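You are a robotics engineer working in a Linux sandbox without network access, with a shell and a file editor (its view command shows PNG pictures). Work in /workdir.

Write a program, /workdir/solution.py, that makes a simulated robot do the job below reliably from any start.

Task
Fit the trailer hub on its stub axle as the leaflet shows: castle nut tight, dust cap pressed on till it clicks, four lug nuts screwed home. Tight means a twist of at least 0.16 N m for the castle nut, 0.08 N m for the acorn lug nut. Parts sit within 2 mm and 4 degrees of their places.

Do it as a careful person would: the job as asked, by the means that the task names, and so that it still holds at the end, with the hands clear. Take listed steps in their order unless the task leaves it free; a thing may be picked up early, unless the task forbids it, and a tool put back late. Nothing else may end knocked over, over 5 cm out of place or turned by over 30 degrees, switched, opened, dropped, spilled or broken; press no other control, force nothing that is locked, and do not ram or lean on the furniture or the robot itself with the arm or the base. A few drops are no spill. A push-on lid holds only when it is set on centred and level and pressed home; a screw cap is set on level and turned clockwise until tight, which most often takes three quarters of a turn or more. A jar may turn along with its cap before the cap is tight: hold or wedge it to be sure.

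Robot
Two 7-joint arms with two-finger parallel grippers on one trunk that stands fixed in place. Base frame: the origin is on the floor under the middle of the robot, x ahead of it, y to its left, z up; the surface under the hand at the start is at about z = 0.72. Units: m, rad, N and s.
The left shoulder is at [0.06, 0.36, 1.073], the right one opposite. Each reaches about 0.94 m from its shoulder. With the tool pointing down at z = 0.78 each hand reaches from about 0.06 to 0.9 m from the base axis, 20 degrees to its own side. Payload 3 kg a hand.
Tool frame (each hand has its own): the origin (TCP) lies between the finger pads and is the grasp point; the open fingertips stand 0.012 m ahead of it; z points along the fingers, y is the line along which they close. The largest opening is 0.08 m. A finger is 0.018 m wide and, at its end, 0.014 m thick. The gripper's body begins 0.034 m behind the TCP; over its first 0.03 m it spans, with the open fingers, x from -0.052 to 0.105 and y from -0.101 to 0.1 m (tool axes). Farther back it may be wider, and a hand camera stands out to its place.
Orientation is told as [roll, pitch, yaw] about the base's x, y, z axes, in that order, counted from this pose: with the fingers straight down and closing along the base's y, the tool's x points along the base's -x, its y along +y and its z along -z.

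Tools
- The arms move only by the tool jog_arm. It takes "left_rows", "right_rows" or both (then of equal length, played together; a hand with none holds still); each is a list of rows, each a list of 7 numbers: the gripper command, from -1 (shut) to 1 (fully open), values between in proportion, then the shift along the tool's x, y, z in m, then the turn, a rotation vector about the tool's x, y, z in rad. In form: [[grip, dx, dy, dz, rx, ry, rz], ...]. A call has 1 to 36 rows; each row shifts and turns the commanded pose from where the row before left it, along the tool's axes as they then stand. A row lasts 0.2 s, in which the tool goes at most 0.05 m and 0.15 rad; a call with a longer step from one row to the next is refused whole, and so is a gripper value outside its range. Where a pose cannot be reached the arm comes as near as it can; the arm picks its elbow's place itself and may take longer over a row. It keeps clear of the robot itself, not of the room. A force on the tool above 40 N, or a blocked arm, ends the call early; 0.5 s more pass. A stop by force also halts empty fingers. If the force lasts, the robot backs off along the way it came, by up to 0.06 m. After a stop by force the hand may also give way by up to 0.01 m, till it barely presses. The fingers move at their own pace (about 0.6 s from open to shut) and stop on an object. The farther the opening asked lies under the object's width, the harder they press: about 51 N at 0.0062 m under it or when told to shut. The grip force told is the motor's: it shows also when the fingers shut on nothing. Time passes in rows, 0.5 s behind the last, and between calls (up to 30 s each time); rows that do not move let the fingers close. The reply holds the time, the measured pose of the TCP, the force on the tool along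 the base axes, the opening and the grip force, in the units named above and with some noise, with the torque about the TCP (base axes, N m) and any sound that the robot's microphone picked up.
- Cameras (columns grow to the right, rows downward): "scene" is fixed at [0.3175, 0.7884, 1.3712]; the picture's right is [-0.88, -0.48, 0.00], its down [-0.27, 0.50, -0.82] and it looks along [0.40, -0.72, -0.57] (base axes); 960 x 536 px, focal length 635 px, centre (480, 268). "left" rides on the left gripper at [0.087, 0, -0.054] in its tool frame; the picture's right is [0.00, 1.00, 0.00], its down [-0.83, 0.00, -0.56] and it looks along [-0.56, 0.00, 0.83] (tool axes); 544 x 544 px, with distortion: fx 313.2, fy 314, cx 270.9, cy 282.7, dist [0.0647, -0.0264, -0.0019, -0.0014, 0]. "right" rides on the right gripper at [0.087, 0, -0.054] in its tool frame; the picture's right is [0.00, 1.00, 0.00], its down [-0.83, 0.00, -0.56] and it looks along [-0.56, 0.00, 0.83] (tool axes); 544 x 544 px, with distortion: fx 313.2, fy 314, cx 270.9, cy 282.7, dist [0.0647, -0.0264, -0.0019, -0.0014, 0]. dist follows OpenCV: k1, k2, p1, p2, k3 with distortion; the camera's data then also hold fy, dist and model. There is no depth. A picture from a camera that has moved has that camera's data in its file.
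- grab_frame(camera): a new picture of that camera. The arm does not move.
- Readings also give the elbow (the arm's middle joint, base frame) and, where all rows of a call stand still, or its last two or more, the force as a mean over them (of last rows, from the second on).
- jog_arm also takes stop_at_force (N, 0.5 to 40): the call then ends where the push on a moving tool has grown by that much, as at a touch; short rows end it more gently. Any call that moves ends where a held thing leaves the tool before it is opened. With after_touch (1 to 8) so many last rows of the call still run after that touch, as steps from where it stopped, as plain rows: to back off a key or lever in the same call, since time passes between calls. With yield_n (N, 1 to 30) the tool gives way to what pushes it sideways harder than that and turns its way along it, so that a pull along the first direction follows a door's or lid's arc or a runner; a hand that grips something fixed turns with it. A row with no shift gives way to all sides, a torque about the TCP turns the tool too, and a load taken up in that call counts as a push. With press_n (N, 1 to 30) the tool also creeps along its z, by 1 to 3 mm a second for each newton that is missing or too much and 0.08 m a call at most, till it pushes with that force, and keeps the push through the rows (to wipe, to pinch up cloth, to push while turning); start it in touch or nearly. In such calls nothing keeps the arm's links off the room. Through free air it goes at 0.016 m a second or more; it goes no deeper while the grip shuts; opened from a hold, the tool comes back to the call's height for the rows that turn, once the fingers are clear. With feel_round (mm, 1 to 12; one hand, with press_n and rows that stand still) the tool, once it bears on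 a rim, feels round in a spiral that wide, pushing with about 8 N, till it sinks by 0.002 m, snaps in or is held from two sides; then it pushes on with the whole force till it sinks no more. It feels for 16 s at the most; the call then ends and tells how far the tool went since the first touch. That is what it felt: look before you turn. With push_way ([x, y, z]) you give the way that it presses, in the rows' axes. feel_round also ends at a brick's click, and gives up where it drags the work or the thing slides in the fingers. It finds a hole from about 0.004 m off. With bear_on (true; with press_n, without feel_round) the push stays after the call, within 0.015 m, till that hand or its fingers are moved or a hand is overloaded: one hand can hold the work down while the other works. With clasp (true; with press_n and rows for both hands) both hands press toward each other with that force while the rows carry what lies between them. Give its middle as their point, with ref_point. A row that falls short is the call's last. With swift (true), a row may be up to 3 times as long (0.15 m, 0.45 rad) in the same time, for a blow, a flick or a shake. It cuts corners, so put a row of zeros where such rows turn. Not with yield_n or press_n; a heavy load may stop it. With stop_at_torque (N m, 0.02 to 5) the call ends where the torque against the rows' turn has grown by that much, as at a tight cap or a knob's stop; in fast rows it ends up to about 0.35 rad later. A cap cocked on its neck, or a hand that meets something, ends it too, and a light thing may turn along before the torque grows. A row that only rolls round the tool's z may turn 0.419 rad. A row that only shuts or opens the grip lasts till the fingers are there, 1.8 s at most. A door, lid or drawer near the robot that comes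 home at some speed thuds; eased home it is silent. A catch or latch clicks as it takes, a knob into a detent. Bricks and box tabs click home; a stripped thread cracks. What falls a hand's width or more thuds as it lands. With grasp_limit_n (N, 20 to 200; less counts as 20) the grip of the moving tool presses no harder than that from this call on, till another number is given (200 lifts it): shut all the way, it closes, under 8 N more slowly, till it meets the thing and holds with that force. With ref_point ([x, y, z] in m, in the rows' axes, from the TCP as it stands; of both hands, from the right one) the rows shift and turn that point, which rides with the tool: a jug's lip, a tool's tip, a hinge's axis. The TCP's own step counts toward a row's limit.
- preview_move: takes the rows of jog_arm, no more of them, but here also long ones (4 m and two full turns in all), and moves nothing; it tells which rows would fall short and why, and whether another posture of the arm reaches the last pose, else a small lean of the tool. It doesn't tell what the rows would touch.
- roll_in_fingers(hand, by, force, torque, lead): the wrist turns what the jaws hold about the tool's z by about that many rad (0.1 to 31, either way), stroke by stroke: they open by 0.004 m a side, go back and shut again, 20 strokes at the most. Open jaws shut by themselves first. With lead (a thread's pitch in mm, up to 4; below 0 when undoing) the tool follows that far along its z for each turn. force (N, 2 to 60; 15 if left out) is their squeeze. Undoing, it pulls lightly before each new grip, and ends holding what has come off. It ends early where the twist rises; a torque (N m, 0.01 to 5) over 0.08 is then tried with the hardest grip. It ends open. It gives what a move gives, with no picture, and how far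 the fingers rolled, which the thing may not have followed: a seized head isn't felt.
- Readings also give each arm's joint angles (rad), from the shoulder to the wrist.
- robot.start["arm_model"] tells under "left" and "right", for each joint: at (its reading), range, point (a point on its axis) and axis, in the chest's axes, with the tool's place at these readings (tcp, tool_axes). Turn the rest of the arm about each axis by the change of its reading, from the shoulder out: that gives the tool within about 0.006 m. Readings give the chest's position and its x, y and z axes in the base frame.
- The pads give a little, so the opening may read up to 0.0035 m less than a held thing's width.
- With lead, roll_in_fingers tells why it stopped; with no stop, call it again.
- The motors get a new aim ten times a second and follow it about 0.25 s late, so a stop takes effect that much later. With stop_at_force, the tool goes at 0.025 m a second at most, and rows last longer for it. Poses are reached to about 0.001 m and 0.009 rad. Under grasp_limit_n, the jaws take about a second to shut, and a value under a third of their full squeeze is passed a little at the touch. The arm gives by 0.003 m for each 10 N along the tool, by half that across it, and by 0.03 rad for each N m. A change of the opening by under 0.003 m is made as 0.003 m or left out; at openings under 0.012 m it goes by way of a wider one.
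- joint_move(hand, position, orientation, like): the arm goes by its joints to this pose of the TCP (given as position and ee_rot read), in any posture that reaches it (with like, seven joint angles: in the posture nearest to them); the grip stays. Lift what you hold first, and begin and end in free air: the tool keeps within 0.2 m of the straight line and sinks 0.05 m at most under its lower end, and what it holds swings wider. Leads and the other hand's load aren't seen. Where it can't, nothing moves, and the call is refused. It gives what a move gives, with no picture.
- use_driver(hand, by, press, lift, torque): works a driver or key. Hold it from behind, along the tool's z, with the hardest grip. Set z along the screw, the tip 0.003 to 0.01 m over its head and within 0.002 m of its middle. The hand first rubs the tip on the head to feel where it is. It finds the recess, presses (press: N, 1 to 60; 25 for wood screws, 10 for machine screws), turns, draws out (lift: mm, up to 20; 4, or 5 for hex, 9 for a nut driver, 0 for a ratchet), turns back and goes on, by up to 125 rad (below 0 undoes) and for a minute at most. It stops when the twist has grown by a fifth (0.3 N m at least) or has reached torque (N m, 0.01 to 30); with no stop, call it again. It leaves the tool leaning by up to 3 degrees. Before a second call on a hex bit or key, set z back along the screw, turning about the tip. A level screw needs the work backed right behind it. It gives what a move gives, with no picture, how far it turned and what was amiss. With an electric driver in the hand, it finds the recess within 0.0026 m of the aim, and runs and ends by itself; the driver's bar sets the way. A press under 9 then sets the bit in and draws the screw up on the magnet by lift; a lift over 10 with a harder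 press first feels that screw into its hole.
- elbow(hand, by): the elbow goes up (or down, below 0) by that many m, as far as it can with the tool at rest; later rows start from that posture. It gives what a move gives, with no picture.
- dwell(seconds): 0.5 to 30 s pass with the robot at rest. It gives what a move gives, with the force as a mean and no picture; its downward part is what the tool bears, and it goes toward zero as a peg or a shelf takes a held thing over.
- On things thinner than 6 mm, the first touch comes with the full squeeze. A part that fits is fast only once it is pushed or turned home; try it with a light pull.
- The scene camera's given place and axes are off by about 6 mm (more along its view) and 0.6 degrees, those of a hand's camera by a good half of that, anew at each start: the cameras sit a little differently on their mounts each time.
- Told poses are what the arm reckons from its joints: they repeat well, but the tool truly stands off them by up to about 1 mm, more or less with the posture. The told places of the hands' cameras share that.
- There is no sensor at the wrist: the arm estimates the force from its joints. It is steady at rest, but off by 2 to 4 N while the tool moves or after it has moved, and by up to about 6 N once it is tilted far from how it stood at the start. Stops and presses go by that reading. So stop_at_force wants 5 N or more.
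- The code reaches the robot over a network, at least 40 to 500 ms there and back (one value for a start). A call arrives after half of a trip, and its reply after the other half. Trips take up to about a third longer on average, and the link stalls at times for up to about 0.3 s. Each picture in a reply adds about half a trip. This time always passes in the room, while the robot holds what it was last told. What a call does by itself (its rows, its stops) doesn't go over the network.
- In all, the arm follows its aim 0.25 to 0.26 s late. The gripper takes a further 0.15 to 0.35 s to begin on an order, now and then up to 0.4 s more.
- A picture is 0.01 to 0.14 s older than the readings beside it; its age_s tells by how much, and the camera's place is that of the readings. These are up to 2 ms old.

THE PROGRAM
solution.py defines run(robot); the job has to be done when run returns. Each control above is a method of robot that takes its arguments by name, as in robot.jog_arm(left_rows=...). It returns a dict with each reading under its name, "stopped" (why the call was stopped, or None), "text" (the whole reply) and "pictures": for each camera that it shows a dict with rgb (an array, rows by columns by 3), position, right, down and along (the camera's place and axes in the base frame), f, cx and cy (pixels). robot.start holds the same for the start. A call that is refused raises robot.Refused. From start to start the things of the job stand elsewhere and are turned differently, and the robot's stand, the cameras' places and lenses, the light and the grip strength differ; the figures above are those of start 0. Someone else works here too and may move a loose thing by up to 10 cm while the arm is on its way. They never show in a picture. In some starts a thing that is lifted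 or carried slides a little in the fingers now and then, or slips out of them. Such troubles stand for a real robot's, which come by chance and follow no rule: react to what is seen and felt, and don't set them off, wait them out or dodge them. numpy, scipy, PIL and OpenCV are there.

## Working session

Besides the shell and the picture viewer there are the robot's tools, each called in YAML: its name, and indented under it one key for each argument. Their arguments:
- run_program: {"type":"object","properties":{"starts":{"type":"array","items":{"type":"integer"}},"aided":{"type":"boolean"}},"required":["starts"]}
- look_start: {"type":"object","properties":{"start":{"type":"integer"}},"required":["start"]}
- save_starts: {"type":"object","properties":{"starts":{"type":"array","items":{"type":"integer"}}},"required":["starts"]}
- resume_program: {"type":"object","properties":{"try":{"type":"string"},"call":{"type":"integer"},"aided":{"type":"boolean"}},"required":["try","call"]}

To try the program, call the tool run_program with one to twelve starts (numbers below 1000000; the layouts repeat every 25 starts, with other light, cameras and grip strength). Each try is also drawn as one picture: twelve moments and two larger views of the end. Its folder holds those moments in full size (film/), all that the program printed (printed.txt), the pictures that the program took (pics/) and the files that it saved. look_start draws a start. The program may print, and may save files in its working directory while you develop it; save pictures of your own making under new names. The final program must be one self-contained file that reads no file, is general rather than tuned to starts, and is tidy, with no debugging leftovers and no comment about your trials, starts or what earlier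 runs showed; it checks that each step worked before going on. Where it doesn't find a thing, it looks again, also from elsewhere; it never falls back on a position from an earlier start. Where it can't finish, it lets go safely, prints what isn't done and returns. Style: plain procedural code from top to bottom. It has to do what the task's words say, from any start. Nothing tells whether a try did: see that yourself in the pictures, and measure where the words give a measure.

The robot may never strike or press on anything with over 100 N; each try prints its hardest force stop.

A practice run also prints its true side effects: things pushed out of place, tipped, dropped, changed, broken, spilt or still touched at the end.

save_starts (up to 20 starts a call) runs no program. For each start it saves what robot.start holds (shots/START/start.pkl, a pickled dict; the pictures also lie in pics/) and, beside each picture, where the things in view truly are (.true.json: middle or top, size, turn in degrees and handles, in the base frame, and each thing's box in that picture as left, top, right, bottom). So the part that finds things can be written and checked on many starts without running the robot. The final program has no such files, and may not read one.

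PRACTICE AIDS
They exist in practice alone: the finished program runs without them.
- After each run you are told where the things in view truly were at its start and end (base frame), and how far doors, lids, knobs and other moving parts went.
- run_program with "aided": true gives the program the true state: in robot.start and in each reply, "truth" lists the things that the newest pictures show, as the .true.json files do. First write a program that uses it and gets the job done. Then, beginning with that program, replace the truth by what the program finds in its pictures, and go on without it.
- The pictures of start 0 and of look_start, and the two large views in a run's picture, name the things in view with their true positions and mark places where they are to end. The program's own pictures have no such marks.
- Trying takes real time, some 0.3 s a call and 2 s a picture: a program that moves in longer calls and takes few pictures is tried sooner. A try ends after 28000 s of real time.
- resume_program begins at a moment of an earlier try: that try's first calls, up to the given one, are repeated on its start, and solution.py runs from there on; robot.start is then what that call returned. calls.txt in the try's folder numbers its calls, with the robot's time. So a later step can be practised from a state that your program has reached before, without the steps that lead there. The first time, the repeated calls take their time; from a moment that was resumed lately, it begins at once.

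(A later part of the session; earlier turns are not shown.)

```bash
cd /workdir && cat src/a_head.py src/b_motion.py src/c_plan.py src/d_camera.py
```

```text
"""Fit the trailer hub on its stub axle, in the order of the leaflet.

All places are in the board's frame: its origin is the point of the board's top under the axle, its
axes are those of the robot's base. A pose is a pair of a place and a matrix of axes.
"""
from types import SimpleNamespace

import cv2
import numpy as np
from scipy.ndimage import maximum_filter1d
from scipy.optimize import least_squares
from scipy.spatial import ConvexHull
from scipy.spatial.transform import Rotation

MM = 0.001
DEG = np.pi / 180
UP = np.array([0.0, 0.0, 1.0])
CHANCE = np.random.default_rng(0)

# The robot.
TOOL_DOWN = np.diag([-1.0, 1.0, -1.0])
SHOULDER = {"left": np.array([0.06, 0.36, 1.073]), "right": np.array([0.06, -0.36, 1.073])}
PARKING = {"left": np.array([0.68, 0.59, 0.98]), "right": np.array([0.68, -0.59, 0.98])}
PLAIN_POSTURE = [0, 0.45, 0, 1.8, 0, 1.0, 0]
YAW_MIDDLE = {"left": -45 * DEG, "right": 45 * DEG}
UPPER_ARM, FOREARM, WRIST_OFFSET, HAND_LENGTH = 0.3266, 0.3928, 0.088, 0.207
CAMERA_PLACE = np.array([87, 0, -54]) * MM
CAMERA_AXIS = np.array([-0.5631, 0.0, 0.8264])
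FINGERTIP = 12.2 * MM
FULL_OPENING = 80 * MM

# The fixture.
BOARD_HEIGHT = 0.732
PLATE_HOLES = np.array([[x, y, 10] for x in (-55, 55) for y in (-70, 70)]) * MM
PEGS = {kind: np.array([-105, y, 8]) * MM
        for kind, y in (("seal", 165), ("inner bearing", 245), ("outer bearing", -165), ("washer", -245))}
# Upright solids in mm: middle x and y, half length and width, radius of the corners, top.
FIXTURE = np.array([[0, 0, 2000, 2000, 0, -12],      # table
                    [-10, 0, 170, 365, 0, 0],        # board
                    [152.5, 0, 7.5, 365, 0, 16],     # rail
                    [0, 0, 70, 85, 0, 10],           # axle plate
                    [0, 0, 0, 0, 22, 36],            # shoulder of the axle
                    [0, 0, 0, 0, 12.5, 126],         # spindle
                    [-105, 165, 0, 0, 21, 13], [-105, 245, 0, 0, 18, 16],
                    [-105, -165, 0, 0, 18, 16], [-105, -245, 0, 0, 15, 13]]) * MM
# The leaflet leans back behind the board.
LEAFLET = SimpleNamespace(foot=0.18, lean=0.35, half_width=0.3, top=0.26)
# The room that may be taken up by any loose part, by the small ones, and by the finished hub at any angle.
ANY_PART = np.array([[0, 0, 200, 420, 0, 80]]) * MM
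LITTER = np.array([[0, 0, 2000, 2000, 0, 22]]) * MM
FINISHED_HUB = np.array([[0, 0, 0, 0, 66, 93], [0, 0, 0, 0, 31, 135]]) * MM

# The parts. In mm: the width between the fingers, the least and most height of the grip over the middle, how far
# aside of the pads the middle may be, and its height once fitted. Then the steps in degrees at which the fingers meet
# it squarely, the grip's force, and the share of its outline that has to show in pictures.
PARTS = {kind: SimpleNamespace(width=width * MM, low=low * MM, high=high * MM, aside=aside * MM, seat=seat * MM,
                               step=step, force=force, share=share)
         for kind, width, low, high, aside, seat, step, force, share in (
             ("seal", 50, 3, 10.5, 8, 33, 15, 30, 0.22),
             ("inner bearing", 45, 0, 7.5, 7, 43.5, 15, 45, 0.22),
             ("hub", 58, 27, 30, 15, 69, 90, 70, 0.2),
             ("outer bearing", 45, 10, 13, 7, 103, 15, 30, 0.22),
             ("washer", 38, 8.3, 11.5, 8, 111.5, 15, 20, 0.22),
             ("castle nut", 30, 6, 12, 11, 121, 60, 40, 0.15),
             ("dust cap", 57, 5, 12.5, 9, 118, 15, 20, 0.2),
             ("lug nut", 21, 2.5, 10, 7.5, 77.5, 90, 40, 0.15))}


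# ---------------------------------------------------------------- poses and motion

def turn(vector):
    return Rotation.from_rotvec(vector).as_matrix()


def unit(vector):
    return vector / np.maximum(np.linalg.norm(vector, axis=-1, keepdims=True), 1e-12)


def heading(angle):
    return np.array([np.cos(angle), np.sin(angle), 0.0])


def wrapped(angle, period=2 * np.pi):
    return (angle + period / 2) % period - period / 2


def attitude(yaw, pitch=0.0):
    """Axes of the tool. A positive pitch lowers the camera and points the fingers along the yaw."""
    angles = np.stack(np.broadcast_arrays(yaw, np.negative(pitch)), -1)
    return Rotation.from_euler("ZY", angles).as_matrix() @ TOOL_DOWN


def yaw_middle(arm, place):
    out = place - arm.shoulder
    return YAW_MIDDLE[arm.name] + np.arctan2(out[..., 1], out[..., 0])


def lean_and_yaw(arm, place, axes):
    """Split tool axes into a lean from the vertical and a yaw that lies in the wrist's range."""
    hinge = np.cross(-UP, axes[..., 2])
    lean = unit(hinge) * np.arccos(np.clip(-axes[..., 2:, 2], -1, 1))
    level = turn(-lean) @ axes @ TOOL_DOWN
    middle = yaw_middle(arm, place)
    return lean, middle + wrapped(np.arctan2(level[..., 1, 0], level[..., 0, 0]) - middle)


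def route(arm, start, goal, step=40 * MM, angle=0.14):
    """Poses on the straight way from one pose to another, one for each row."""
    lean0, yaw0 = lean_and_yaw(arm, *start)
    lean1, yaw1 = lean_and_yaw(arm, *goal)
    swing = np.linalg.norm(lean1 - lean0) + abs(yaw1 - yaw0)
    count = max(1, int(np.ceil(max(np.linalg.norm(goal[0] - start[0]) / step, swing / angle))))
    shares = np.arange(1, count + 1)[:, None] / count
    axes = turn(lean0 + (lean1 - lean0) * shares) @ attitude(yaw0 + (yaw1 - yaw0) * shares[:, 0])
    return list(zip(start[0] + (goal[0] - start[0]) * shares, axes))


def take_reading(arm, reply):
    arm.place = np.array(reply[arm.name + "_position"]) - arm.origin
    arm.axes = Rotation.from_euler("xyz", reply[arm.name + "_ee_rot"]).as_matrix() @ TOOL_DOWN
    arm.force = np.array(reply[arm.name + "_force"])
    arm.width = reply[arm.name + "_width"]
    arm.text = reply["text"]
    arm.stopped = reply["stopped"] or ""
    arm.heard += arm.text.partition("heard:")[2].partition("\n")[0]


def make_arm(robot, name):
    arm = SimpleNamespace(robot=robot, name=name, opening=FULL_OPENING, held=None, heard="", mount=np.zeros(6),
                          origin=BOARD_HEIGHT * UP, shoulder=SHOULDER[name] - BOARD_HEIGHT * UP)
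    take_reading(arm, robot.start)
    arm.aim = (arm.place, arm.axes)
    return arm


def set_origin(arm, origin):
    """Tell the arm where the board's frame lies by its own reckoning."""
    change = origin - arm.origin
    arm.origin, arm.shoulder, arm.place = origin, arm.shoulder - change, arm.place - change
    arm.aim = (arm.aim[0] - change, arm.aim[1])


def rows_along(pose, poses, openings):
    """Rows that lead from a pose through others, and where they end. The robot takes four decimals."""
    rows = []
    for (place, axes), opening in zip(poses, openings):
        offset = (pose[1].T @ (place - pose[0])).round(4)
        swing = Rotation.from_matrix(pose[1].T @ axes).as_rotvec().round(4)
        rows.append([float(np.clip(2 * opening / FULL_OPENING - 1, -1, 1)), *offset.tolist(), *swing.tolist()])
        pose = (pose[0] + pose[1] @ offset, pose[1] @ turn(swing))
    return rows, pose


def follow(arm, poses, openings=None, **options):
    """Run the tool through the poses. True when it got to the last one."""
    lead_in = route(arm, arm.aim, poses[0], angle=0.145)[:-1]
    poses, openings = lead_in + poses, [arm.opening] * len(lead_in) + (openings or [arm.opening] * len(poses))
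    for first in range(0, len(poses), 36):
        batch = poses[first:first + 36]
        rows, end = rows_along(arm.aim, batch, openings[first:first + 36])
        take_reading(arm, arm.robot.jog_arm(**{arm.name + "_rows": rows}, **options))
        arm.opening = openings[first + len(batch) - 1]
        if "on the row's line" in arm.stopped:
            way = unit(batch[-1][0] - arm.aim[0])
            arm.aim = (arm.aim[0] + way * (way @ (arm.place - arm.aim[0])), arm.aim[1])
            return False
        if arm.stopped or "out of reach" in arm.text:
            arm.aim = (arm.place, arm.axes)
            return False
        arm.aim = end
    return True


def true_up(arm, share):
    """Take a share of the arm's error of pose into account, so that the next move makes up for it."""
    place, axes = arm.aim
    swing = Rotation.from_matrix(arm.axes @ axes.T).as_rotvec()
    arm.aim = (place + share * (arm.place - place), turn(share * swing) @ axes)


def can_follow(arm, poses):
    """Ask the robot whether the arm gets through the poses, without moving it."""
    poses = poses[::-max(2, len(poses) // 30 + 1)][::-1]
    rows, _ = rows_along(arm.aim, poses, [arm.opening] * len(poses))
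    try:
        reply = arm.robot.preview_move(**{arm.name + "_rows": rows})
    except arm.robot.Refused:
        return False
    return "would fall short" not in reply["text"]


def move(arm, place, axes=None, step=40 * MM, angle=0.14, **options):
    goal = (np.array(place, float), arm.aim[1] if axes is None else axes)
    return follow(arm, route(arm, arm.aim, goal, step, angle), **options)


def shift(arm, offset, **options):
    return move(arm, arm.aim[0] + offset, **options)


def set_fingers(arm, opening, **options):
    return follow(arm, [arm.aim], [opening], **options)


# ---------------------------------------------------------------- reach and room

def strain(arm, places, axes):
    """How awkward tool poses are for the arm: 0 when easy, infinite beyond its reach or its wrist's range."""
    pointing = axes[..., 2]
    out = places - HAND_LENGTH * pointing - arm.shoulder
    wrist = out - WRIST_OFFSET * unit(out - np.sum(out * pointing, -1, keepdims=True) * pointing)
    distance = np.linalg.norm(wrist, axis=-1)
    spare = UPPER_ARM + FOREARM - distance
    corner = np.arccos(np.clip((distance ** 2 + FOREARM ** 2 - UPPER_ARM ** 2) / (2 * distance * FOREARM), -1, 1))
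    slope = (np.arcsin(wrist[..., 2] / distance) - corner - 12 * DEG)[..., None]
    forearm = unit(wrist * [1, 1, 0]) * np.cos(slope) + UP * np.sin(slope)
    bend = np.arccos(np.clip(np.sum(forearm * pointing, -1), -1, 1))
    twist = np.abs(lean_and_yaw(arm, places, axes)[1] - yaw_middle(arm, places))
    cost = (np.maximum(0, 1 - spare / (30 * MM)) + np.maximum(0, 1 - bend / (25 * DEG))
            + np.maximum(0, twist / (30 * DEG) - 4))
    return np.where((spare > 5 * MM) & (twist < 152 * DEG), cost, np.inf)


def block(x, y, z, spacing):
    """Points on the surface of a block that is given by its spans in mm."""
    ticks = [np.linspace(low, high, int((high - low) / spacing) + 2) for low, high in (x, y, z)]
    grid = np.stack(np.meshgrid(*ticks), -1).reshape(-1, 3)
    return grid[((grid == grid.min(0)) | (grid == grid.max(0))).any(1)] * MM


FINGER_BLOCKS = [block((-9, 9), (0, 14), (-7, 12.2), 7), block((-10, 10), (8, 20), (-15, -8), 13),
                 block((-10.5, 10.5), (11, 26), (-34, -21), 16)]
HAND_POINTS = np.concatenate([block((-20, 20), (-101, 101), (-50, -34), 17),       # palm
                              block((-32, 32), (-101, 101), (-95, -60), 21),
                              block((-55, -40), (-18, 18), (-70, -45), 26),        # plug
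                              block((72, 108), (-18, 18), (-80, -45), 19),         # camera
                              [(45 * heading(angle * DEG) - back * UP) * MM                    # wrist
                               for angle in range(0, 360, 30) for back in range(110, 250, 26)]])


def finger_points(opening):
    """Points of both fingers, for one opening or for many."""
    finger = np.concatenate(FINGER_BLOCKS) + np.multiply.outer(opening, [[0, 0.5, 0]])
    return np.concatenate([finger, finger * [1, -1, 1]], -2)


def placed(points, places, axes):
    """Points of a thing's own frame, for one pose of it or for many."""
    return places[..., None, :] + points @ np.swapaxes(axes, -1, -2)


def beside(x, y, solid):
    """The level distance from an upright solid; negative within its outline."""
    out_x, out_y = np.abs(x - solid[0]) - solid[2], np.abs(y - solid[1]) - solid[3]
    return np.hypot(np.maximum(out_x, 0), np.maximum(out_y, 0)) + np.minimum(np.maximum(out_x, out_y), 0) - solid[4]


def clearance(points, solids):
    """How far the nearest of the points keeps from the solids and the leaflet; negative inside them."""
    x, y, z = np.moveaxis(points, -1, 0)
    least = np.max([LEAFLET.foot + LEAFLET.lean * z - x, np.abs(y) - LEAFLET.half_width, z - LEAFLET.top], 0)
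    for solid in solids:
        out, over = beside(x, y, solid), z - solid[5]
        gap = np.hypot(np.maximum(out, 0), np.maximum(over, 0)) + np.minimum(np.maximum(out, over), 0)
        least = np.minimum(least, gap)
    return least.min(-1)


def lift_needed(points, solids, margin):
    """How far the points have to rise to keep a margin from the solids and the leaflet."""
    x, y, z = np.moveaxis(points, -1, 0)
    floor = np.minimum((x + margin - LEAFLET.foot) / LEAFLET.lean, LEAFLET.top + margin)
    floor *= np.abs(y) < LEAFLET.half_width + margin
    for solid in solids:
        floor = np.maximum(floor, (beside(x, y, solid) < margin) * (solid[5] + margin))
    return (floor - z).max(-1)


def solids_of(job, without=None):
    """Everything that a hand has to keep clear of."""
    return np.concatenate([FIXTURE, job.unknown] + [thing.solids for thing in job.loose + job.fitted
                                                    if thing is not without])


def route_through(arm, stops, step):
    legs = [(start, goal) for start, goal in zip(stops, stops[1:])
            if np.abs(goal[0] - start[0]).max() + np.abs(goal[1] - start[1]).max() > 1e-5]
    return [pose for leg in legs for pose in route(arm, *leg, step)] or stops[-1:]


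def ways_to(arm, solids, goal, margin=12 * MM):
    """Free ways to a pose, the best first. A part is carried as low as the things around allow."""
    start, body = arm.aim, np.concatenate([HAND_POINTS, finger_points(max(arm.width, arm.opening))])
    drawn_in = (start[0] + goal[0]) / 2 - [80 * MM, 0, 0]
    direct = route(arm, start, goal)
    vias, step, level = [[], [(drawn_in, direct[len(direct) // 2][1])]], 40 * MM, max(start[0][2], goal[0][2])
    if arm.held:
        body = np.concatenate([body, placed(SHAPES[arm.held.kind].shell, *arm.held.pose)])
        vias += [[(start[0], goal[1])], [(drawn_in, goal[1])]]
        step, level = 30 * MM, min(start[0][2], goal[0][2])
    ways = []
    for via in vias:
        places, axes = map(np.array, zip(start, *route_through(arm, [start, *via, goal], 0.95 * step)))
        needed = places[:, 2] + lift_needed(placed(body, places, axes), np.concatenate([solids, LITTER]), margin)
        needed = np.maximum(maximum_filter1d(needed, 3), [start[0][2], *[level] * (len(places) - 2), goal[0][2]])
        places[:, 2] = np.minimum(np.maximum.accumulate(needed), np.maximum.accumulate(needed[::-1])[::-1])
        effort = strain(arm, places, axes)
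        cost = effort[np.argmax(np.isfinite(effort)):].sum() / 20 + places[:, 2].sum()
        if np.isfinite(cost):
            ways.append((cost, route_through(arm, [start, *zip(places, axes), goal], step)))
    return [way for _, way in sorted(ways, key=lambda pair: pair[0])]


def is_parked(arm):
    return np.linalg.norm(arm.place + arm.origin - PARKING[arm.name]) < 10 * MM


def park(job, arm):
    """Take a hand out of the way and bring its arm into the plain posture."""
    if is_parked(arm):
        return
    goal = (PARKING[arm.name] - arm.origin, attitude(0.0))
    ways = ways_to(arm, solids_of(job), goal)
    if not (ways and follow(arm, ways[0])):
        move(arm, np.append(arm.aim[0][:2], 0.3))
    try:
        take_reading(arm, arm.robot.joint_move(hand=arm.name, position=PARKING[arm.name].tolist(),
                                               orientation=[0, 0, 0], like=PLAIN_POSTURE))
        arm.aim = goal if is_parked(arm) else (arm.place, arm.axes)
    except arm.robot.Refused:
        move(arm, *goal)


def free_way(job, arm, goal, beyond=(), margin=12 * MM):
    """A way to a pose that is free, and that the arm can follow, on through the poses beyond. Or None.

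    Where the arm's posture forbids it, the arm starts afresh from its parking place.
    """
    for _ in range(2):
        ways = ways_to(arm, solids_of(job), goal, margin)
        for way in ways:
            if can_follow(arm, [*way, *beyond]):
                return way
        if not ways or is_parked(arm):
            break
        park(job, arm)
    return None


def travel(job, arm, goal, beyond=(), margin=12 * MM):
    way = free_way(job, arm, goal, beyond, margin)
    if not (way and follow(arm, way)):
        return False
    true_up(arm, 0.3)
    return True


def other_arm(job, arm):
    return job.right if arm is job.left else job.left


# ---------------------------------------------------------------- cameras

def straightened(picture):
    """A picture of a hand's camera with its lens's distortion taken out."""
    lens = np.array([[picture["f"], 0, picture["cx"]], [0, picture["fy"], picture["cy"]], [0, 0, 1]])
    rgb, bend = np.ascontiguousarray(picture["rgb"]), np.array(picture["dist"], float)
    maps = cv2.initUndistortRectifyMap(lens, bend, None, lens, rgb.shape[1::-1], cv2.CV_32FC1)
    filled = cv2.remap(np.ones(rgb.shape[:2], np.uint8), *maps, cv2.INTER_NEAREST)
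    return dict(picture, rgb=cv2.remap(rgb, *maps, cv2.INTER_CUBIC), lens=lens, filled=filled)


def make_view(picture, mount, origin):
    """A picture with its camera's pose, corrected by the error of the mount (a shift and a turn)."""
    told = Rotation.from_matrix(np.array([picture["right"], picture["down"], picture["along"]]).T).as_matrix()
    return SimpleNamespace(picture=picture, rgb=picture["rgb"], matrix=told @ turn(mount[3:]) @ picture["lens"].T,
                           place=np.array(picture["position"]) + told @ mount[:3] - origin)


def project(view, points):
    """Pixel columns and rows of points; those behind the camera land far outside the picture."""
    rays = (points - view.place) @ view.matrix
    return rays[..., :2] / np.maximum(rays[..., 2:], 1e-4)


def sample(view, image, points):
    """What an image of the view shows at a grid of points."""
    return cv2.remap(image, np.float32(project(view, points)), None, cv2.INTER_LINEAR).astype(np.float32)


def flat_map(view, corner, size, cell):
    """The view laid onto a level plane: rows run along x, columns along y."""
    steps = np.stack(np.meshgrid(np.arange(size[0]), np.arange(size[1]), [0], indexing="ij"), -1)[:, :, 0]
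    return sample(view, view.rgb, corner + steps * cell)


def snap(arm):
    picture = straightened(arm.robot.grab_frame(camera=arm.name)["pictures"][arm.name])
    view = make_view(picture, arm.mount, arm.origin)
    add_edges(view, arm.place, arm.axes, arm.width)
    return view


def look_at(job, arm, target, distance, count, earlier=(), subject=None):
    """Pictures of a place from sides that differ as much as the arm and the things around allow."""
    park(job, other_arm(job, arm))
    yaws, pitches, ranges = (grid.ravel() for grid in np.meshgrid(
        np.arange(-180, 180, 20) * DEG, np.array([-30, -15, 0, 15]) * DEG, distance * np.array([1, 1.25, 1.6])))
    axes = attitude(yaws, pitches)
    sights = axes @ CAMERA_AXIS
    places = target - axes @ CAMERA_PLACE - ranges[:, None] * sights
    cost = 0.3 * strain(arm, places, axes) + 1.2 * (ranges / distance - 1)
    body = np.concatenate([HAND_POINTS, finger_points(FULL_OPENING)])
    cost[clearance(placed(body, places, axes), solids_of(job)) < 15 * MM] = np.inf
    rays = target - sights[:, None] * np.arange(25, 160, 8)[:, None] * MM
    cost += np.clip(1 - clearance(rays, solids_of(job, subject)) / (10 * MM), 0, 1)
    views = []
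    while len(views) < count and np.isfinite(cost).any():
        others = np.array([unit(target - view.place) for view in [*earlier, *views]]).reshape(-1, 3)
        apart = np.arccos(np.clip(sights @ others.T, -1, 1)).min(1, initial=45 * DEG)
        swing = np.abs(lean_and_yaw(arm, places, axes)[1] - lean_and_yaw(arm, *arm.aim)[1])
        best = np.argmin(cost + 0.12 * swing - 1.6 * apart + 0.3 * np.abs(sights[:, 2] + 0.85))
        cost[best] = np.inf
        arm.opening = FULL_OPENING
        if travel(job, arm, (places[best], axes[best])):
            views.append(snap(arm))
    return views


def find_plate(pictures):
    """Where the blue axle plate lies in the base frame, with wood all round it; None if it doesn't show."""
    corner, size, cell = np.array([0.35, -0.6, BOARD_HEIGHT + 10 * MM]), (200, 300), 4 * MM
    plate, wood = np.zeros(size), np.zeros(size)
    for picture in pictures:
        view = make_view(picture, np.zeros(6), np.zeros(3))
        red, _, blue = np.moveaxis(flat_map(view, corner, size, cell), -1, 0)
        plate += blue > 1.25 * red + 5
        wood += red > 1.15 * blue + 5
    plate, wood = (votes / np.maximum(plate + wood, 1) for votes in (plate, wood))
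    inside = cv2.blur(plate, (43, 35))
    around = (cv2.blur(wood, (55, 47)) * 55 * 47 - cv2.blur(wood, (43, 35)) * 43 * 35) / (55 * 47 - 43 * 35)
    row, column = np.unravel_index(np.argmax(inside * around), size)
    if inside[row, column] * around[row, column] < 0.4:
        return None
    return corner + [row * cell, column * cell, -10 * MM]


def find_holes(view, search):
    """Pixel places of those holes of the axle plate that show clearly, by their numbers."""
    cell = 0.25 * MM
    half = int(search / cell) + 32
    radius = np.hypot(*np.mgrid[-32:33, -32:33]) * cell
    inner, outer = radius < 4 * MM, (radius > 6 * MM) & (radius < 8 * MM)
    found = {}
    for number, hole in enumerate(PLATE_HOLES):
        corner = hole - [half * cell, half * cell, 0]
        patch = flat_map(view, corner, (2 * half + 1,) * 2, cell)
        blue = cv2.GaussianBlur(np.maximum(patch[..., 2] - 0.5 * patch[..., 0], 0), (0, 0), 1.5)
        ring = cv2.erode(blue, outer.astype(np.uint8)) - cv2.filter2D(blue, -1, inner / inner.sum())
        row, column = np.unravel_index(ring[32:-32, 32:-32].argmax(), (2 * half - 63,) * 2)
        near = blue[row:row + 65, column:column + 65]
        plate, dark = np.median(near[outer]), np.median(near[inner])
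        weight = np.clip((plate - near) / max(plate - dark, 1) * 3 - 1, 0, 1) * (radius < 6.5 * MM)
        size = np.sqrt(weight.sum() / np.pi) * cell
        if ring[row + 32, column + 32] > 8 and dark < 0.6 * plate and 4.2 * MM < size < 5.8 * MM:
            middle = (np.mgrid[:65, :65] * weight).sum((1, 2)) / weight.sum() + [row, column]
            found[number] = project(view, corner + np.append(middle * cell, 0))
    return found


def solve_mount(sightings, origin):
    """The camera's mount error and the board's origin that explain the sightings of the holes best."""
    def misfit(values):
        mount, place = values[:6], np.append(values[6:], BOARD_HEIGHT)
        errors = [project(make_view(picture, mount, place), PLATE_HOLES[list(holes)]) - list(holes.values())
                  for picture, holes in sightings if holes]
        return np.concatenate([np.concatenate(errors).ravel() / 0.3, mount[:3] / (4 * MM), mount[3:] / (0.4 * DEG)])

    fit = least_squares(misfit, np.r_[np.zeros(6), origin[:2]], loss="soft_l1", f_scale=2, x_scale=MM)
    return fit.x[:6], np.append(fit.x[6:], BOARD_HEIGHT), 0.3 * np.median(np.abs(fit.fun[:-6]))


def calibrate(job, arm):
    """Learn from the holes of the axle plate how the hand's camera sits and where the axle stands.

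    Gives the views that it took, or none where it doesn't succeed.
    """
    views = []
    for count, distance in ((6, 0.28), (3, 0.34), (3, 0.25)):
        views += look_at(job, arm, 30 * MM * UP, distance, count, views)
        origin = find_plate([view.picture for view in views])
        if origin is None:
            continue
        set_origin(arm, origin)
        for search in (18 * MM, 3 * MM):
            sightings = [(view.picture, find_holes(make_view(view.picture, arm.mount, arm.origin), search))
                         for view in views]
            seen, error = sum(len(holes) for _, holes in sightings), np.inf
            if seen >= 6:
                arm.mount, origin, error = solve_mount(sightings, arm.origin)
                set_origin(arm, origin)
        if seen >= 16 and error < 0.5:
            for view in views:
                vars(view).update(vars(make_view(view.picture, arm.mount, arm.origin)))
            return views
    return []


def follow_board(job, views):
    """The board lies loose. Where the plate's holes show that it has crept, its frame goes along."""
    offsets = []
    for view in views:
        for number, pixel in find_holes(view, 6 * MM).items():
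            ray = np.linalg.solve(view.matrix.T, [*pixel, 1])
            offsets.append(view.place - PLATE_HOLES[number] - ray * (view.place - PLATE_HOLES[number])[2] / ray[2])
    creep = np.median(offsets, 0) if len(offsets) >= 5 else np.zeros(3)
    if np.linalg.norm(creep) > 0.7 * MM:
        for arm in (job.left, job.right):
            set_origin(arm, arm.origin + creep)
        for view in views:
            view.place = view.place - creep
```

```bash
cd /workdir && cat src/e_shapes.py src/f_fit.py src/g_find.py src/h_things.py
```

```text
# ---------------------------------------------------------------- shapes of the parts

def loft(profile, middle=(0, 0), spin=0.0, squash=1.0, count=36):
    """Rings of points for a profile of (radius, height) or (radius, height, sides) in mm.

    The profile runs outward along the bottom, up the outside and back down the bore.
    """
    angles = np.arange(count) * 2 * np.pi / count
    rings = []
    for radius, height, *sides in profile:
        radii = radius / np.cos(wrapped(angles - np.pi / 2, 2 * np.pi / sides[0])) if sides else radius
        rings.append(np.stack([middle[0] + radii * np.cos(angles), middle[1] + squash * radii * np.sin(angles),
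                               np.full(count, height)], -1))
    return np.array(rings) @ turn([0, 0, spin * DEG]).T * MM


def crown_tooth(middle):
    """Rings of points for one of the teeth between the castle nut's slots."""
    angles = (middle + np.array([-20, -7, 7, 20])) * DEG
    face = np.array([14.4 * heading(angle) for angle in angles] + [9.6 * heading(angle) for angle in angles[::-1]])
    core = np.broadcast_to(face.mean(0), face.shape)
    return np.array([core + 3.2 * UP, face + 3.2 * UP, face + 7.5 * UP, core + 7.5 * UP]) * MM


def make_shape(lofts):
    """Edges and a voxel model of a solid. Each edge keeps the normals of the two faces that meet in it."""
    corners = np.concatenate([rings.reshape(-1, 3) for rings in lofts])
    radius = np.linalg.norm(corners, axis=1).max()
    cell = max(0.4 * MM, radius / 70)
    half = int(radius / cell) + 2
    voxels = np.zeros((2 * half,) * 3, np.uint8)
    edges = []
    for rings in lofts:
        ahead, above = np.roll(rings, -1, 1), np.roll(rings, -1, 0)
        normals = unit(np.cross(np.roll(ahead, -1, 0) - rings, above - ahead))
        for ends, others, level in ((ahead, np.roll(normals, 1, 0), True), (above, np.roll(normals, 1, 1), False)):
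            agreement = np.sum(normals * others, -1)
            sharp = (agreement < 0.93) | ((agreement > 0.99999) & level)
            edges.append(np.dstack([rings, ends, normals, others, sharp]).reshape(-1, 13))
        for layer, height in enumerate((np.arange(2 * half) - half + 0.5) * cell):
            cuts = [low + (high - low) * (height - low[0, 2]) / (high[0, 2] - low[0, 2])
                    for low, high in zip(rings, above) if (low[0, 2] < height) != (high[0, 2] < height)]
            outlines = [np.int32(16 * (cut[:, :2] / cell + half - 0.5)) for cut in cuts]
            voxels[layer] |= cv2.fillPoly(np.zeros_like(voxels[layer]), outlines, 1, shift=4) if cuts else 0
    edges = np.concatenate(edges)
    lengths = np.linalg.norm(edges[:, 3:6] - edges[:, :3], axis=1)
    pieces = np.ceil(lengths / (radius / 7)).astype(int) * (lengths > 0.2 * MM)
    shares = np.concatenate([(np.arange(count) + 0.5) / count for count in pieces if count])[:, None]
    edges, lengths = np.repeat(edges, pieces, 0), np.repeat(lengths / np.maximum(pieces, 1), pieces)
    along = edges[:, 3:6] - edges[:, :3]
    points, normals = edges[:, :3] + along * shares, np.array([edges[:, 6:9], edges[:, 9:12]])
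    hull = corners[ConvexHull(corners).vertices]
    return SimpleNamespace(points=points, steps=unit(along) * lengths[:, None], sharp=edges[:, 12] > 0,
                           normals=normals, offsets=np.sum(normals * points, -1), voxels=voxels, cell=cell,
                           hull=hull, shell=hull[::len(hull) // 60 + 1], radius=radius, foot=-hull[:, 2].min())


# Each shape stands as it is fitted, with its middle at the origin.
CONE = [(13.3, -7), (20, -7), (20, -6.3), (22.5, -6.3), (22.5, -5.2), (19.7, 5.2), (19.7, 6), (17, 6), (17, 7),
        (13.3, 7)]
SEAL = loft([(15.7, -3), (20, -3), (25, -3), (25, 3), (20, 3), (15.7, 3)])
SQUEEZED_SEAL = make_shape([SEAL * [1.08, 0.84, 1]])
HUB_BARREL = [(26, -38), (30.3, -38), (30.3, -13.5), (29, -5.5), (29, 30)]
FLANGE = [loft([(1, -13.5), (65.6, -13.5), (65.6, -5.5), (1, -5.5)], spin=spin, squash=0.5, count=72)
          for spin in (45, 135)]
STUDS = [loft([(0, -5.5), (6, -5.5), (6, 11.5), (0, 11.5)], (50.8, 0), spin, count=18) for spin in (45, 135, 225, 315)]
SHAPES = {
    "seal": make_shape([SEAL]),
    "inner bearing": make_shape([loft(CONE)]),
    "outer bearing": make_shape([loft([(radius, -height) for radius, height in CONE[::-1]])]),
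    "washer": make_shape([loft([(9.8, -1.5), (19, -1.5), (19, 1.5), (9.8, 1.5)])]),
    "hub": make_shape([loft(HUB_BARREL + [(25.5, 30), (26, 37.5), (23, 37.5), (20.3, 26.5), (16.5, 26.5), (16.5, -20),
                                          (26, -20)])] + FLANGE + STUDS),
    "capped hub": make_shape([loft(HUB_BARREL + [(28, 33), (28, 60.6), (23, 65.8), (0, 65.8), (0, -38)])] + FLANGE),
    "castle nut": make_shape([loft([(9.6, -7.5), (15, -7.5, 6), (15, 3.2, 6), (9.6, 3.2)])]
                             + [crown_tooth(middle) for middle in range(30, 360, 60)]),
    "dust cap": make_shape([loft([(26.5, -17.5), (29, -17.5), (29, -16.2), (28, -16.2), (28, 11.6), (23, 16.8),
                                  (0, 16.8), (0, 15), (22, 15), (26.5, 10)])]),
    "lug nut": make_shape([loft([(6.9, -14), (7.5, -14), (10.5, -9.5), (10.5, -9.5, 6), (10.5, 7.5, 6), (10.4, 7.5),
                                 (9.9, 9.5), (8.4, 11.3), (6.1, 12.8), (3.2, 13.7), (0, 14), (0, 6), (6.9, 6)])]),
}


# ---------------------------------------------------------------- fitting shapes to pictures

BLURS = (0.8, 1.7, 3.4)
CHANCE_SHARE = 0.1


def add_edges(view, place, axes, width):
    """Give a view its thin edges, each with a strength and a direction, and the mask of what can be seen."""
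    brightness = float(np.median(view.rgb[136:408, 136:408].max(2)))
    image = np.sqrt((cv2.GaussianBlur(view.rgb.astype(np.float32), (0, 0), 0.9) + 8) / (brightness + 8))
    view.light = np.uint8(np.minimum(100 * image.max(2) ** 2, 255))
    slope_x, slope_y = (cv2.Sobel(image, cv2.CV_32F, *order, scale=1 / 8) for order in ((1, 0), (0, 1)))
    xx, yy, xy = ((a * b).mean(2) for a, b in ((slope_x, slope_x), (slope_y, slope_y), (slope_x, slope_y)))
    direction, slope = 0.5 * np.arctan2(2 * xy, xx - yy), np.sqrt(np.hypot(xx - yy, 2 * xy))
    rows, columns = np.indices(slope.shape, dtype=np.float32)
    sides = [cv2.remap(slope, columns + way * np.cos(direction), rows + way * np.sin(direction),
                       cv2.INTER_LINEAR, borderMode=cv2.BORDER_REPLICATE) for way in (-1, 1)]
    view.direction = np.float16(direction)
    view.strength = np.float16((slope >= np.maximum(*sides)) * slope ** 2 / (slope ** 2 + 0.014 ** 2))
    view.open = cv2.erode(view.picture["filled"], np.ones((9, 9), np.uint8))
    view.open[-20:] = 0
    for points in FINGER_BLOCKS:
        for side in (1, -1):
            hide(view, placed((points + [0, width / 2, 0]) * [1, side, 1], place, axes))


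def hide(view, points):
    """Leave out of a view what lies within the outline of the points."""
    cv2.fillConvexPoly(view.open, cv2.convexHull(np.int32(project(view, points).clip(-2000, 2000))), 0)
    view.fields = {}


def edge_field(view, level):
    """The edges, blurred, as harmonics of their direction round 128; a clear straight edge gives about 100."""
    if level not in view.fields:
        strength, direction = np.float32(view.strength) * view.open, np.float32(view.direction)
        field = np.dstack([strength * wave(order * direction) for order in (2, 4) for wave in (np.cos, np.sin)])
        field = cv2.GaussianBlur(field, (0, 0), BLURS[level]) * 251 * BLURS[level]
        view.fields[level] = np.uint8(np.clip(field + 128.5, 0, 255))
    return view.fields[level]


def outline(shape, pose, view, most):
    """Points of the shape that show as edges in the view, their lengths in pixels and their harmonics."""
    eye = (view.place - pose[0]) @ pose[1]
    facing = shape.normals @ eye > shape.offsets
    chosen = np.flatnonzero(facing.any(0) & (shape.sharp | ~facing.all(0)))
    stride = len(chosen) // most + 1
    chosen = chosen[::stride]
    lifted = shape.points[chosen] + 1.5 * shape.cell * unit(shape.normals[:, chosen].sum(0))
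    march = lifted[:, None] + unit(eye - lifted)[:, None] * (shape.radius * np.linspace(0.1, 1.3, 16) ** 2)[:, None]
    cells = np.clip(march / shape.cell + len(shape.voxels) / 2, 0, len(shape.voxels) - 1).astype(int)
    chosen = chosen[~shape.voxels[cells[..., 2], cells[..., 1], cells[..., 0]].any(1)]
    points = shape.points[chosen]
    pixels, ends = project(view, placed(np.array([points, points + shape.steps[chosen]]), *pose))
    step = (ends - pixels).clip(-50, 50)
    across = np.arctan2(step[:, 0], -step[:, 1])
    harmonics = np.stack([wave(order * across) for order in (2, 4) for wave in (np.cos, np.sin)], -1)
    return points, np.float32(stride * np.linalg.norm(step, axis=1)), np.float32(harmonics)


def support(shape, pose, views, level, places, axes, most=1000):
    """For many poses near one: how many pixels of the shape's outline lie on edges, and how many can be seen.

    Edges that all run one way count for little: they belong to the board or the rail.
    """
    found, whole = np.zeros(len(places)), np.ones(len(places))
    for view in views:
        points, lengths, harmonics = outline(shape, pose, view, most)
        rays = (np.float32(view.matrix.T @ axes) @ np.float32(points.T)
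                + np.float32((places - view.place) @ view.matrix)[..., None])
        pixels = [rays[:, 0] / np.maximum(rays[:, 2], 1e-4), rays[:, 1] / np.maximum(rays[:, 2], 1e-4)]
        far = np.linalg.norm(view.place - pose[0]) > 6 * shape.radius + 0.13
        values = cv2.remap(edge_field(view, max(level - far, 0)), *pixels, cv2.INTER_LINEAR, borderValue=[128] * 4)
        on_edges = np.clip(np.einsum("pnk,nk->pn", np.float32(values) - 128, harmonics) / 200, -0.3, 1) * lengths
        found += on_edges.sum(1) - 0.8 * np.linalg.norm(on_edges @ harmonics[:, :2], axis=1)
        whole += cv2.remap(view.open, *pixels, cv2.INTER_NEAREST) @ lengths
    return found, whole


def refine(shape, pose, views, reach, swing, levels=(2, 2, 1, 1, 1, 0, 0, 0, 0), frame=np.eye(3)):
    """Move a pose onto the edges, by about reach along the frame's axes and about swing round them."""
    spread = np.diag(np.r_[np.broadcast_to(reach, 3), np.broadcast_to(swing, 3)])
    mean, scatter, best = np.zeros(6), np.eye(6), pose

    def poses_of(steps):
        change = steps @ spread
        return pose[0] + change[..., :3] @ frame.T, turn(change[..., 3:] @ frame.T) @ pose[1]

    for level in levels:
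        draws = CHANCE.standard_normal((60, 6)) @ np.linalg.cholesky(scatter).T
        steps = mean + np.concatenate([draws, -draws])
        found, whole = support(shape, best, views, level, *poses_of(steps))
        merit = (found - CHANCE_SHARE * whole) / whole.mean() - 0.002 * np.sum(steps ** 2, 1)
        elite = steps[np.argsort(-merit)[:12]]
        scatter = 0.75 * (elite - mean).T @ (elite - mean) / len(elite) + 0.12 * scatter
        mean = elite.mean(0)
        best = poses_of(mean)
    (found,), (whole,) = support(shape, best, views, levels[-1], best[0][None], best[1][None])
    return SimpleNamespace(pose=best, share=found / whole, score=found - CHANCE_SHARE * whole)


# ---------------------------------------------------------------- recognising the parts

def spun(axes, span, step):
    return [turn(UP * angle * DEG) @ axes for angle in range(0, span, step)]


def tilted(angles, step=30):
    return [axes for angle in angles for axes in spun(turn([angle * DEG, 0, 0]), 360, step)]


UPRIGHT, UPSIDE_DOWN, ON_ITS_SIDE = np.eye(3), turn([np.pi, 0, 0]), turn([np.pi / 2, 0, 0])
RESTS = {"seal": [UPRIGHT], "washer": [UPRIGHT], "hub": spun(UPRIGHT, 90, 10),
         "inner bearing": [UPRIGHT, UPSIDE_DOWN], "outer bearing": [UPRIGHT, UPSIDE_DOWN],
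         "dust cap": [UPRIGHT, UPSIDE_DOWN],
         "castle nut": spun(UPRIGHT, 60, 20) + spun(UPSIDE_DOWN, 60, 20),
         "lug nut": spun(ON_ITS_SIDE, 180, 15) + spun(UPRIGHT, 60, 30)}
# How a part may lie besides, once it has fallen.
TUMBLED = {"seal": tilted((12, 24, 36, 50)), "washer": tilted((12, 24, 36, 50, 65)),
           "inner bearing": tilted((14, 28, 152, 166)), "outer bearing": tilted((14, 28, 152, 166)),
           "castle nut": tilted((90,), 20), "dust cap": tilted((90,), 15),
           "hub": tilted((48, 121), 15) + spun(UPSIDE_DOWN, 90, 10)}


def ground(points):
    """Height of the table, board, rail or plate under the points. Points that only graze a side count as beside it."""
    height = np.full(points.shape[:-1], FIXTURE[0, 5])
    for solid in FIXTURE[1:4]:
        height[np.all(np.abs(points[..., :2] - solid[:2]) < solid[2:4] - 3 * MM, -1)] = solid[5]
    return height


def resting(points, places, axes):
    """The places at those heights at which a thing with these points, turned so, touches the ground."""
    points = placed(points, places, axes)
    return places + UP * (ground(points) - points[..., 2]).max(-1)[..., None]


def showing(views, place, count=4):
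    """The nearest views that have a place in them. Those in which it is covered come last."""
    found = []
    for view in views:
        column, row = np.int32(project(view, place))
        if 20 < column < view.open.shape[1] - 20 and 20 < row < view.open.shape[0] - 20:
            found.append((np.linalg.norm(view.place - place) + (not view.open[row, column]), view))
    return [view for _, view in sorted(found, key=lambda pair: pair[0])[:count]]


def ranked(shape, views, choices):
    """For each choice of places and axes its best pose with a rough score; best first."""
    found = []
    for places, axes in choices:
        edges, whole = support(shape, (places.mean(0), axes), views, 2, places, axes, 130)
        scores = edges / np.sqrt(whole + 300)
        found.append((scores.max(), (places[scores.argmax()], axes)))
    return sorted(found, key=lambda guess: -guess[0])


def grid_round(middle, reach, heights=(0,)):
    ticks = np.arange(-reach, reach + MM, 3 * MM)
    return middle + np.stack(np.meshgrid(ticks, ticks, heights), -1).reshape(-1, 3)


def guesses(job, kind, views, middle, reach):
    """Rough poses of a part that lies, stands or leans on a step within reach of a place."""
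    shape, places = SHAPES[kind], grid_round(middle, reach)
    compass = np.array([heading(angle * DEG) for angle in range(0, 360, 45)])
    drops = -ground(places[:, None] + shape.radius * compass) @ compass @ compass.T
    steps = [(places[(drops.argmax(1) == number) & (drops.max(1) > MM)], way) for number, way in enumerate(compass)]
    choices = []
    for rest in RESTS[kind] + (TUMBLED.get(kind, []) if job.setbacks else []):
        choices += [(places, rest)] + [(some, turn(np.cross(UP, downhill) * angle * DEG) @ rest)
                                       for some, downhill in steps if len(some) for angle in (18, 36)]
    return ranked(shape, views, [(resting(shape.shell, some, axes), axes) for some, axes in choices])


def bore_darkness(pose, views):
    """Positive where the open end of a lug nut shows as dark as it should, negative where it shows bright."""
    mouth = placed(block((-3.5, 3.5), (-3.5, 3.5), (-14, -14), 2), *pose)
    total = 0.0
    for view in showing(views, mouth.mean(0)):
        facing = unit(pose[0] - view.place) @ pose[1][:, 2] - 0.15
        total += max(facing, 0) * max(0.45 - sample(view, view.light, mouth[None]).mean() / 100, -0.45)
    return total


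def best_fit(kind, views, poses, rounds=0):
    """Refine rough poses and keep the best, for some more rounds if asked. A lug nut is tried both ways round."""
    def merit(fit):
        if kind == "lug nut":
            return fit.score + 500 * bore_darkness(fit.pose, views)
        return fit.score * (1 + 0.1 * fit.pose[1][2, 2])

    fits = [refine(SHAPES[kind], pose, views, 1.5 * MM, 6 * DEG) for pose in poses]
    for _ in range(rounds):
        fits += [refine(SHAPES[kind], fit.pose, views, 1.5 * MM, 8 * DEG) for fit in sorted(fits, key=merit)[-2:]]
    if kind == "lug nut":
        place, axes = max(fits, key=lambda fit: fit.score).pose
        fits.append(refine(SHAPES[kind], (place - 2 * MM * axes[:, 2], axes @ UPSIDE_DOWN), views, MM, 4 * DEG))
    return max(fits, key=merit)


def is_plain(views, place):
    """Whether the views show nothing but bare wood, table or straight edges within 4 cm of a place."""
    for view in views:
        column, row = np.int32(project(view, place))
        half = int(40 * MM * view.picture["f"] / np.linalg.norm(view.place - place))
        window = np.s_[max(row - half, 0):row + half, max(column - half, 0):column + half]
        strong = view.direction[window][view.strength[window] * view.open[window] > 0.6]
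        if len(strong) - abs(np.exp(2j * np.float32(strong)).sum()) > half:
            return False
    return True


def scan(job, kind, views, tiles, count):
    """The best fits of a kind of part on the tiles, which are 6 cm wide."""
    found = []
    for tile in tiles:
        near = showing(views, tile)
        if not is_plain(near, tile):
            found.append(guesses(job, kind, near, tile, 30 * MM)[:2])
    fits = []
    for pair in sorted(found, key=lambda pair: -pair[0][0]):
        poses = [pose for _, pose in pair]
        if len(fits) < count and all(np.linalg.norm(poses[0][0] - fit.pose[0]) > 12 * MM for fit in fits):
            fits.append(best_fit(kind, showing(views, poses[0][0]), poses, 1))
    return sorted(fits, key=lambda fit: -fit.score)


def fit_askew(kind, views, places, angles):
    """The best fit of a ring that hangs askew, by about one of the angles, with its middle at one of the places."""
    rough = ranked(SHAPES[kind], views, [(places, axes) for axes in tilted(angles)])
    return best_fit(kind, views, [pose for _, pose in rough[:4]], 1)


def fit_upright(kind, views, place, heights):
    """The best fit of a part that stands upright over a place, at one of the heights."""
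    spins = spun(UPRIGHT, 90, 5) if "hub" in kind else spun(UPRIGHT, 60, 10) if "nut" in kind else [UPRIGHT]
    places = place * [1, 1, 0] + heights[:, None] * UP
    choices = [(group, axes) for group in np.array_split(places, len(places) // 8 + 1) for axes in spins]
    fits = [refine(SHAPES[kind], pose, views, np.array([0.5, 0.5, 1.5]) * MM, np.array([1.5, 1.5, 4]) * DEG)
            for _, pose in ranked(SHAPES[kind], views, choices)[:4]]
    return max(fits, key=lambda fit: fit.score)


# ---------------------------------------------------------------- keeping track of the parts

TILES = np.array([[x, y, 0] for x in range(-210, 160, 60) for y in range(-450, 460, 60)]) * MM
LOOKOUTS = np.array([[-130, -330, 0], [80, -330, 0], [80, -150, 0], [-130, -110, 0], [-130, 110, 0], [-130, 330, 0],
                     [70, 300, 0], [100, 110, 0]]) * MM
STUD_CIRCLE = 50.8 * MM


def make_thing(kind, pose):
    """A part in a pose, with upright solids that enclose it."""
    place, axes = pose
    hull = placed(SHAPES[kind].hull, place, axes)
    solids = [[*place[:2], 0, 0, np.linalg.norm((hull - place)[:, :2], axis=1).max(), hull[:, 2].max()]]
    if kind == "hub" and axes[2, 2] > 0.99:
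        pieces = [(0, 0, 30.5, 38), (0, 0, 42, -5.5)] + [(out, angle, radius, top) for angle in range(45, 360, 90)
                                                         for out, radius, top in ((42, 24, -5.5), (50.8, 11, 12))]
        solids = [[*(place + axes @ heading(angle * DEG) * out * MM)[:2], 0, 0, radius * MM, place[2] + top * MM]
                  for out, angle, radius, top in pieces]
    return SimpleNamespace(kind=kind, pose=pose, solids=np.array(solids), looked=None, sure=True)


def on_peg(kind):
    return PEGS[kind] + SHAPES[kind].foot * UP, UPRIGHT


def settled(kind, pose):
    """A fitted pose, made exact where the part lies flat on the ground or sits on its peg."""
    place, axes = pose
    if kind in ("seal", "washer") and axes[2, 2] < 0:
        axes = axes @ UPSIDE_DOWN
    faces = [axes[:, 2], -axes[:, 2]] + [axes @ heading(angle * DEG) for angle in range(30, 360, 60) if "nut" in kind]
    face = max(faces, key=lambda normal: normal[2])
    if face[2] < np.cos(6 * DEG):
        return place, axes
    axes = turn(np.cross(face, UP)) @ axes
    heights = [resting(SHAPES[kind].hull, place, axes)[2]] + ([on_peg(kind)[0][2]] if kind in PEGS else [])
    height = min(heights, key=lambda height: abs(height - place[2]))
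    return (np.append(place[:2], height) if abs(height - place[2]) < 2.5 * MM else place), axes


def lacking(job, kind):
    return job.todo.count(kind) - sum(thing.kind == kind for thing in job.loose)


def is_convincing(kind, fit):
    return fit.share > PARTS[kind].share and fit.score > 70


def is_taken(job, place):
    return any(np.linalg.norm(thing.pose[0] - place) < 11 * MM for thing in job.loose)


def perches(job, kind):
    """Where a ring may sit off the ground: on its peg or, once it has fallen, on another peg or part."""
    if job.setbacks < 2:
        return [on_peg(kind)[0]]
    tops = [peg for peg in PEGS.values() if not is_taken(job, peg)]
    tops += [np.append(thing.pose[0][:2], thing.solids[0, 5]) for thing in job.loose
             if thing.kind in ("hub", "castle nut", "dust cap")]
    return [top + SHAPES[kind].foot * UP for top in tops]


def fit_perched(kind, views, place):
    near, angles = showing(views, place), (0, 12, 24, 36) + (156, 168, 180) * ("bearing" in kind)
    return max(refine(SHAPES[kind], (place, UPRIGHT), near, MM, 2 * DEG),
               fit_askew(kind, near, grid_round(place, 18 * MM, (0, 3 * MM)), angles), key=lambda fit: fit.share)


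def note(job, views, kind, fit):
    """Count a part among the loose things, and leave it out of the views from now on."""
    job.loose.append(make_thing(kind, settled(kind, fit.pose)))
    job.loose[-1].sure = is_convincing(kind, fit)
    for view in views:
        hide(view, placed(1.1 * SHAPES[kind].hull, *fit.pose))


def recognise(job, views, tiles):
    """Add to the loose things those parts that show in the views and aren't accounted for yet."""
    for view in views:
        hide(view, block((-11, 11), (-11, 11), (20, 126), 200))
    for kind in (kind for kind in PEGS if lacking(job, kind)):
        fit = max((fit_perched(kind, views, place) for place in perches(job, kind)), key=lambda fit: fit.share)
        if fit.share > 0.3:
            note(job, views, kind, fit)
    for view in views:
        for thing in job.loose + job.fitted:
            hide(view, placed(1.1 * SHAPES[thing.kind].hull, *thing.pose))
        for x, y, _, _, radius, top in FIXTURE[-len(PEGS):] / MM:
            hide(view, loft([(radius + 2, 0), (radius + 2, 8), (13, top)], (x, y)).reshape(-1, 3))
    # What is clear is noted first, so that it can't be mistaken for what is faint.
    for faint in (False, True):
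        for kind in sorted(PARTS, key=lambda kind: -SHAPES[kind].radius):
            for fit in scan(job, kind, views, tiles, 4 + 2 * lacking(job, kind)) if lacking(job, kind) else []:
                place = fit.pose[0]
                tried = any(other == kind and np.linalg.norm(place - spot) < 15 * MM for other, spot in job.empty)
                good = fit.share > 0.6 * PARTS[kind].share if faint else is_convincing(kind, fit)
                if good and lacking(job, kind) and not (tried or is_taken(job, place)):
                    note(job, views, kind, fit)


def nearer_arm(job, place):
    return min(job.left, job.right, key=lambda arm: np.linalg.norm(place - arm.shoulder) - 0.06 * (arm is job.left))


def search(job, near=None, views=()):
    """Look for the parts that are lacking, round a place or all over the bench."""
    views = list(views)
    targets = LOOKOUTS if near is None else [near * [1, 1, 0]]
    for target in targets:
        target = target + np.append(CHANCE.uniform(-20 * MM, 20 * MM, 2), 0)
        views += look_at(job, nearer_arm(job, target), target, 0.26, 2 if near is None else 4)
    recognise(job, views, TILES if near is None else TILES[np.linalg.norm(TILES - targets[0], axis=1) < 0.19])
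    if near is None and any(lacking(job, kind) for kind in PARTS):
        job.empty = []
    job.unknown = ANY_PART if lacking(job, "hub") else ANY_PART[:0]


def inspect(job, arm, thing):
    """Look at a thing from close by. Gives it with its exact pose, or None where it isn't there."""
    kind, place = thing.kind, thing.pose[0]
    views = look_at(job, arm, place, 0.125 + 1.2 * SHAPES[kind].radius, 3, subject=thing)
    job.loose = [other for other in job.loose if other is not thing]
    fit = best_fit(kind, views, [thing.pose] + [pose for _, pose in guesses(job, kind, views, place, 12 * MM)[:6]], 2)
    if not is_convincing(kind, fit) or is_taken(job, fit.pose[0]):
        job.empty.append((kind, place))
        return None
    thing = make_thing(kind, settled(kind, refine(SHAPES[kind], settled(kind, fit.pose), views, 0.5 * MM * (1 - UP),
                                                  DEG * UP, (1, 0, 0, 0)).pose))
    thing.looked = arm
    job.loose.append(thing)
    return thing
```

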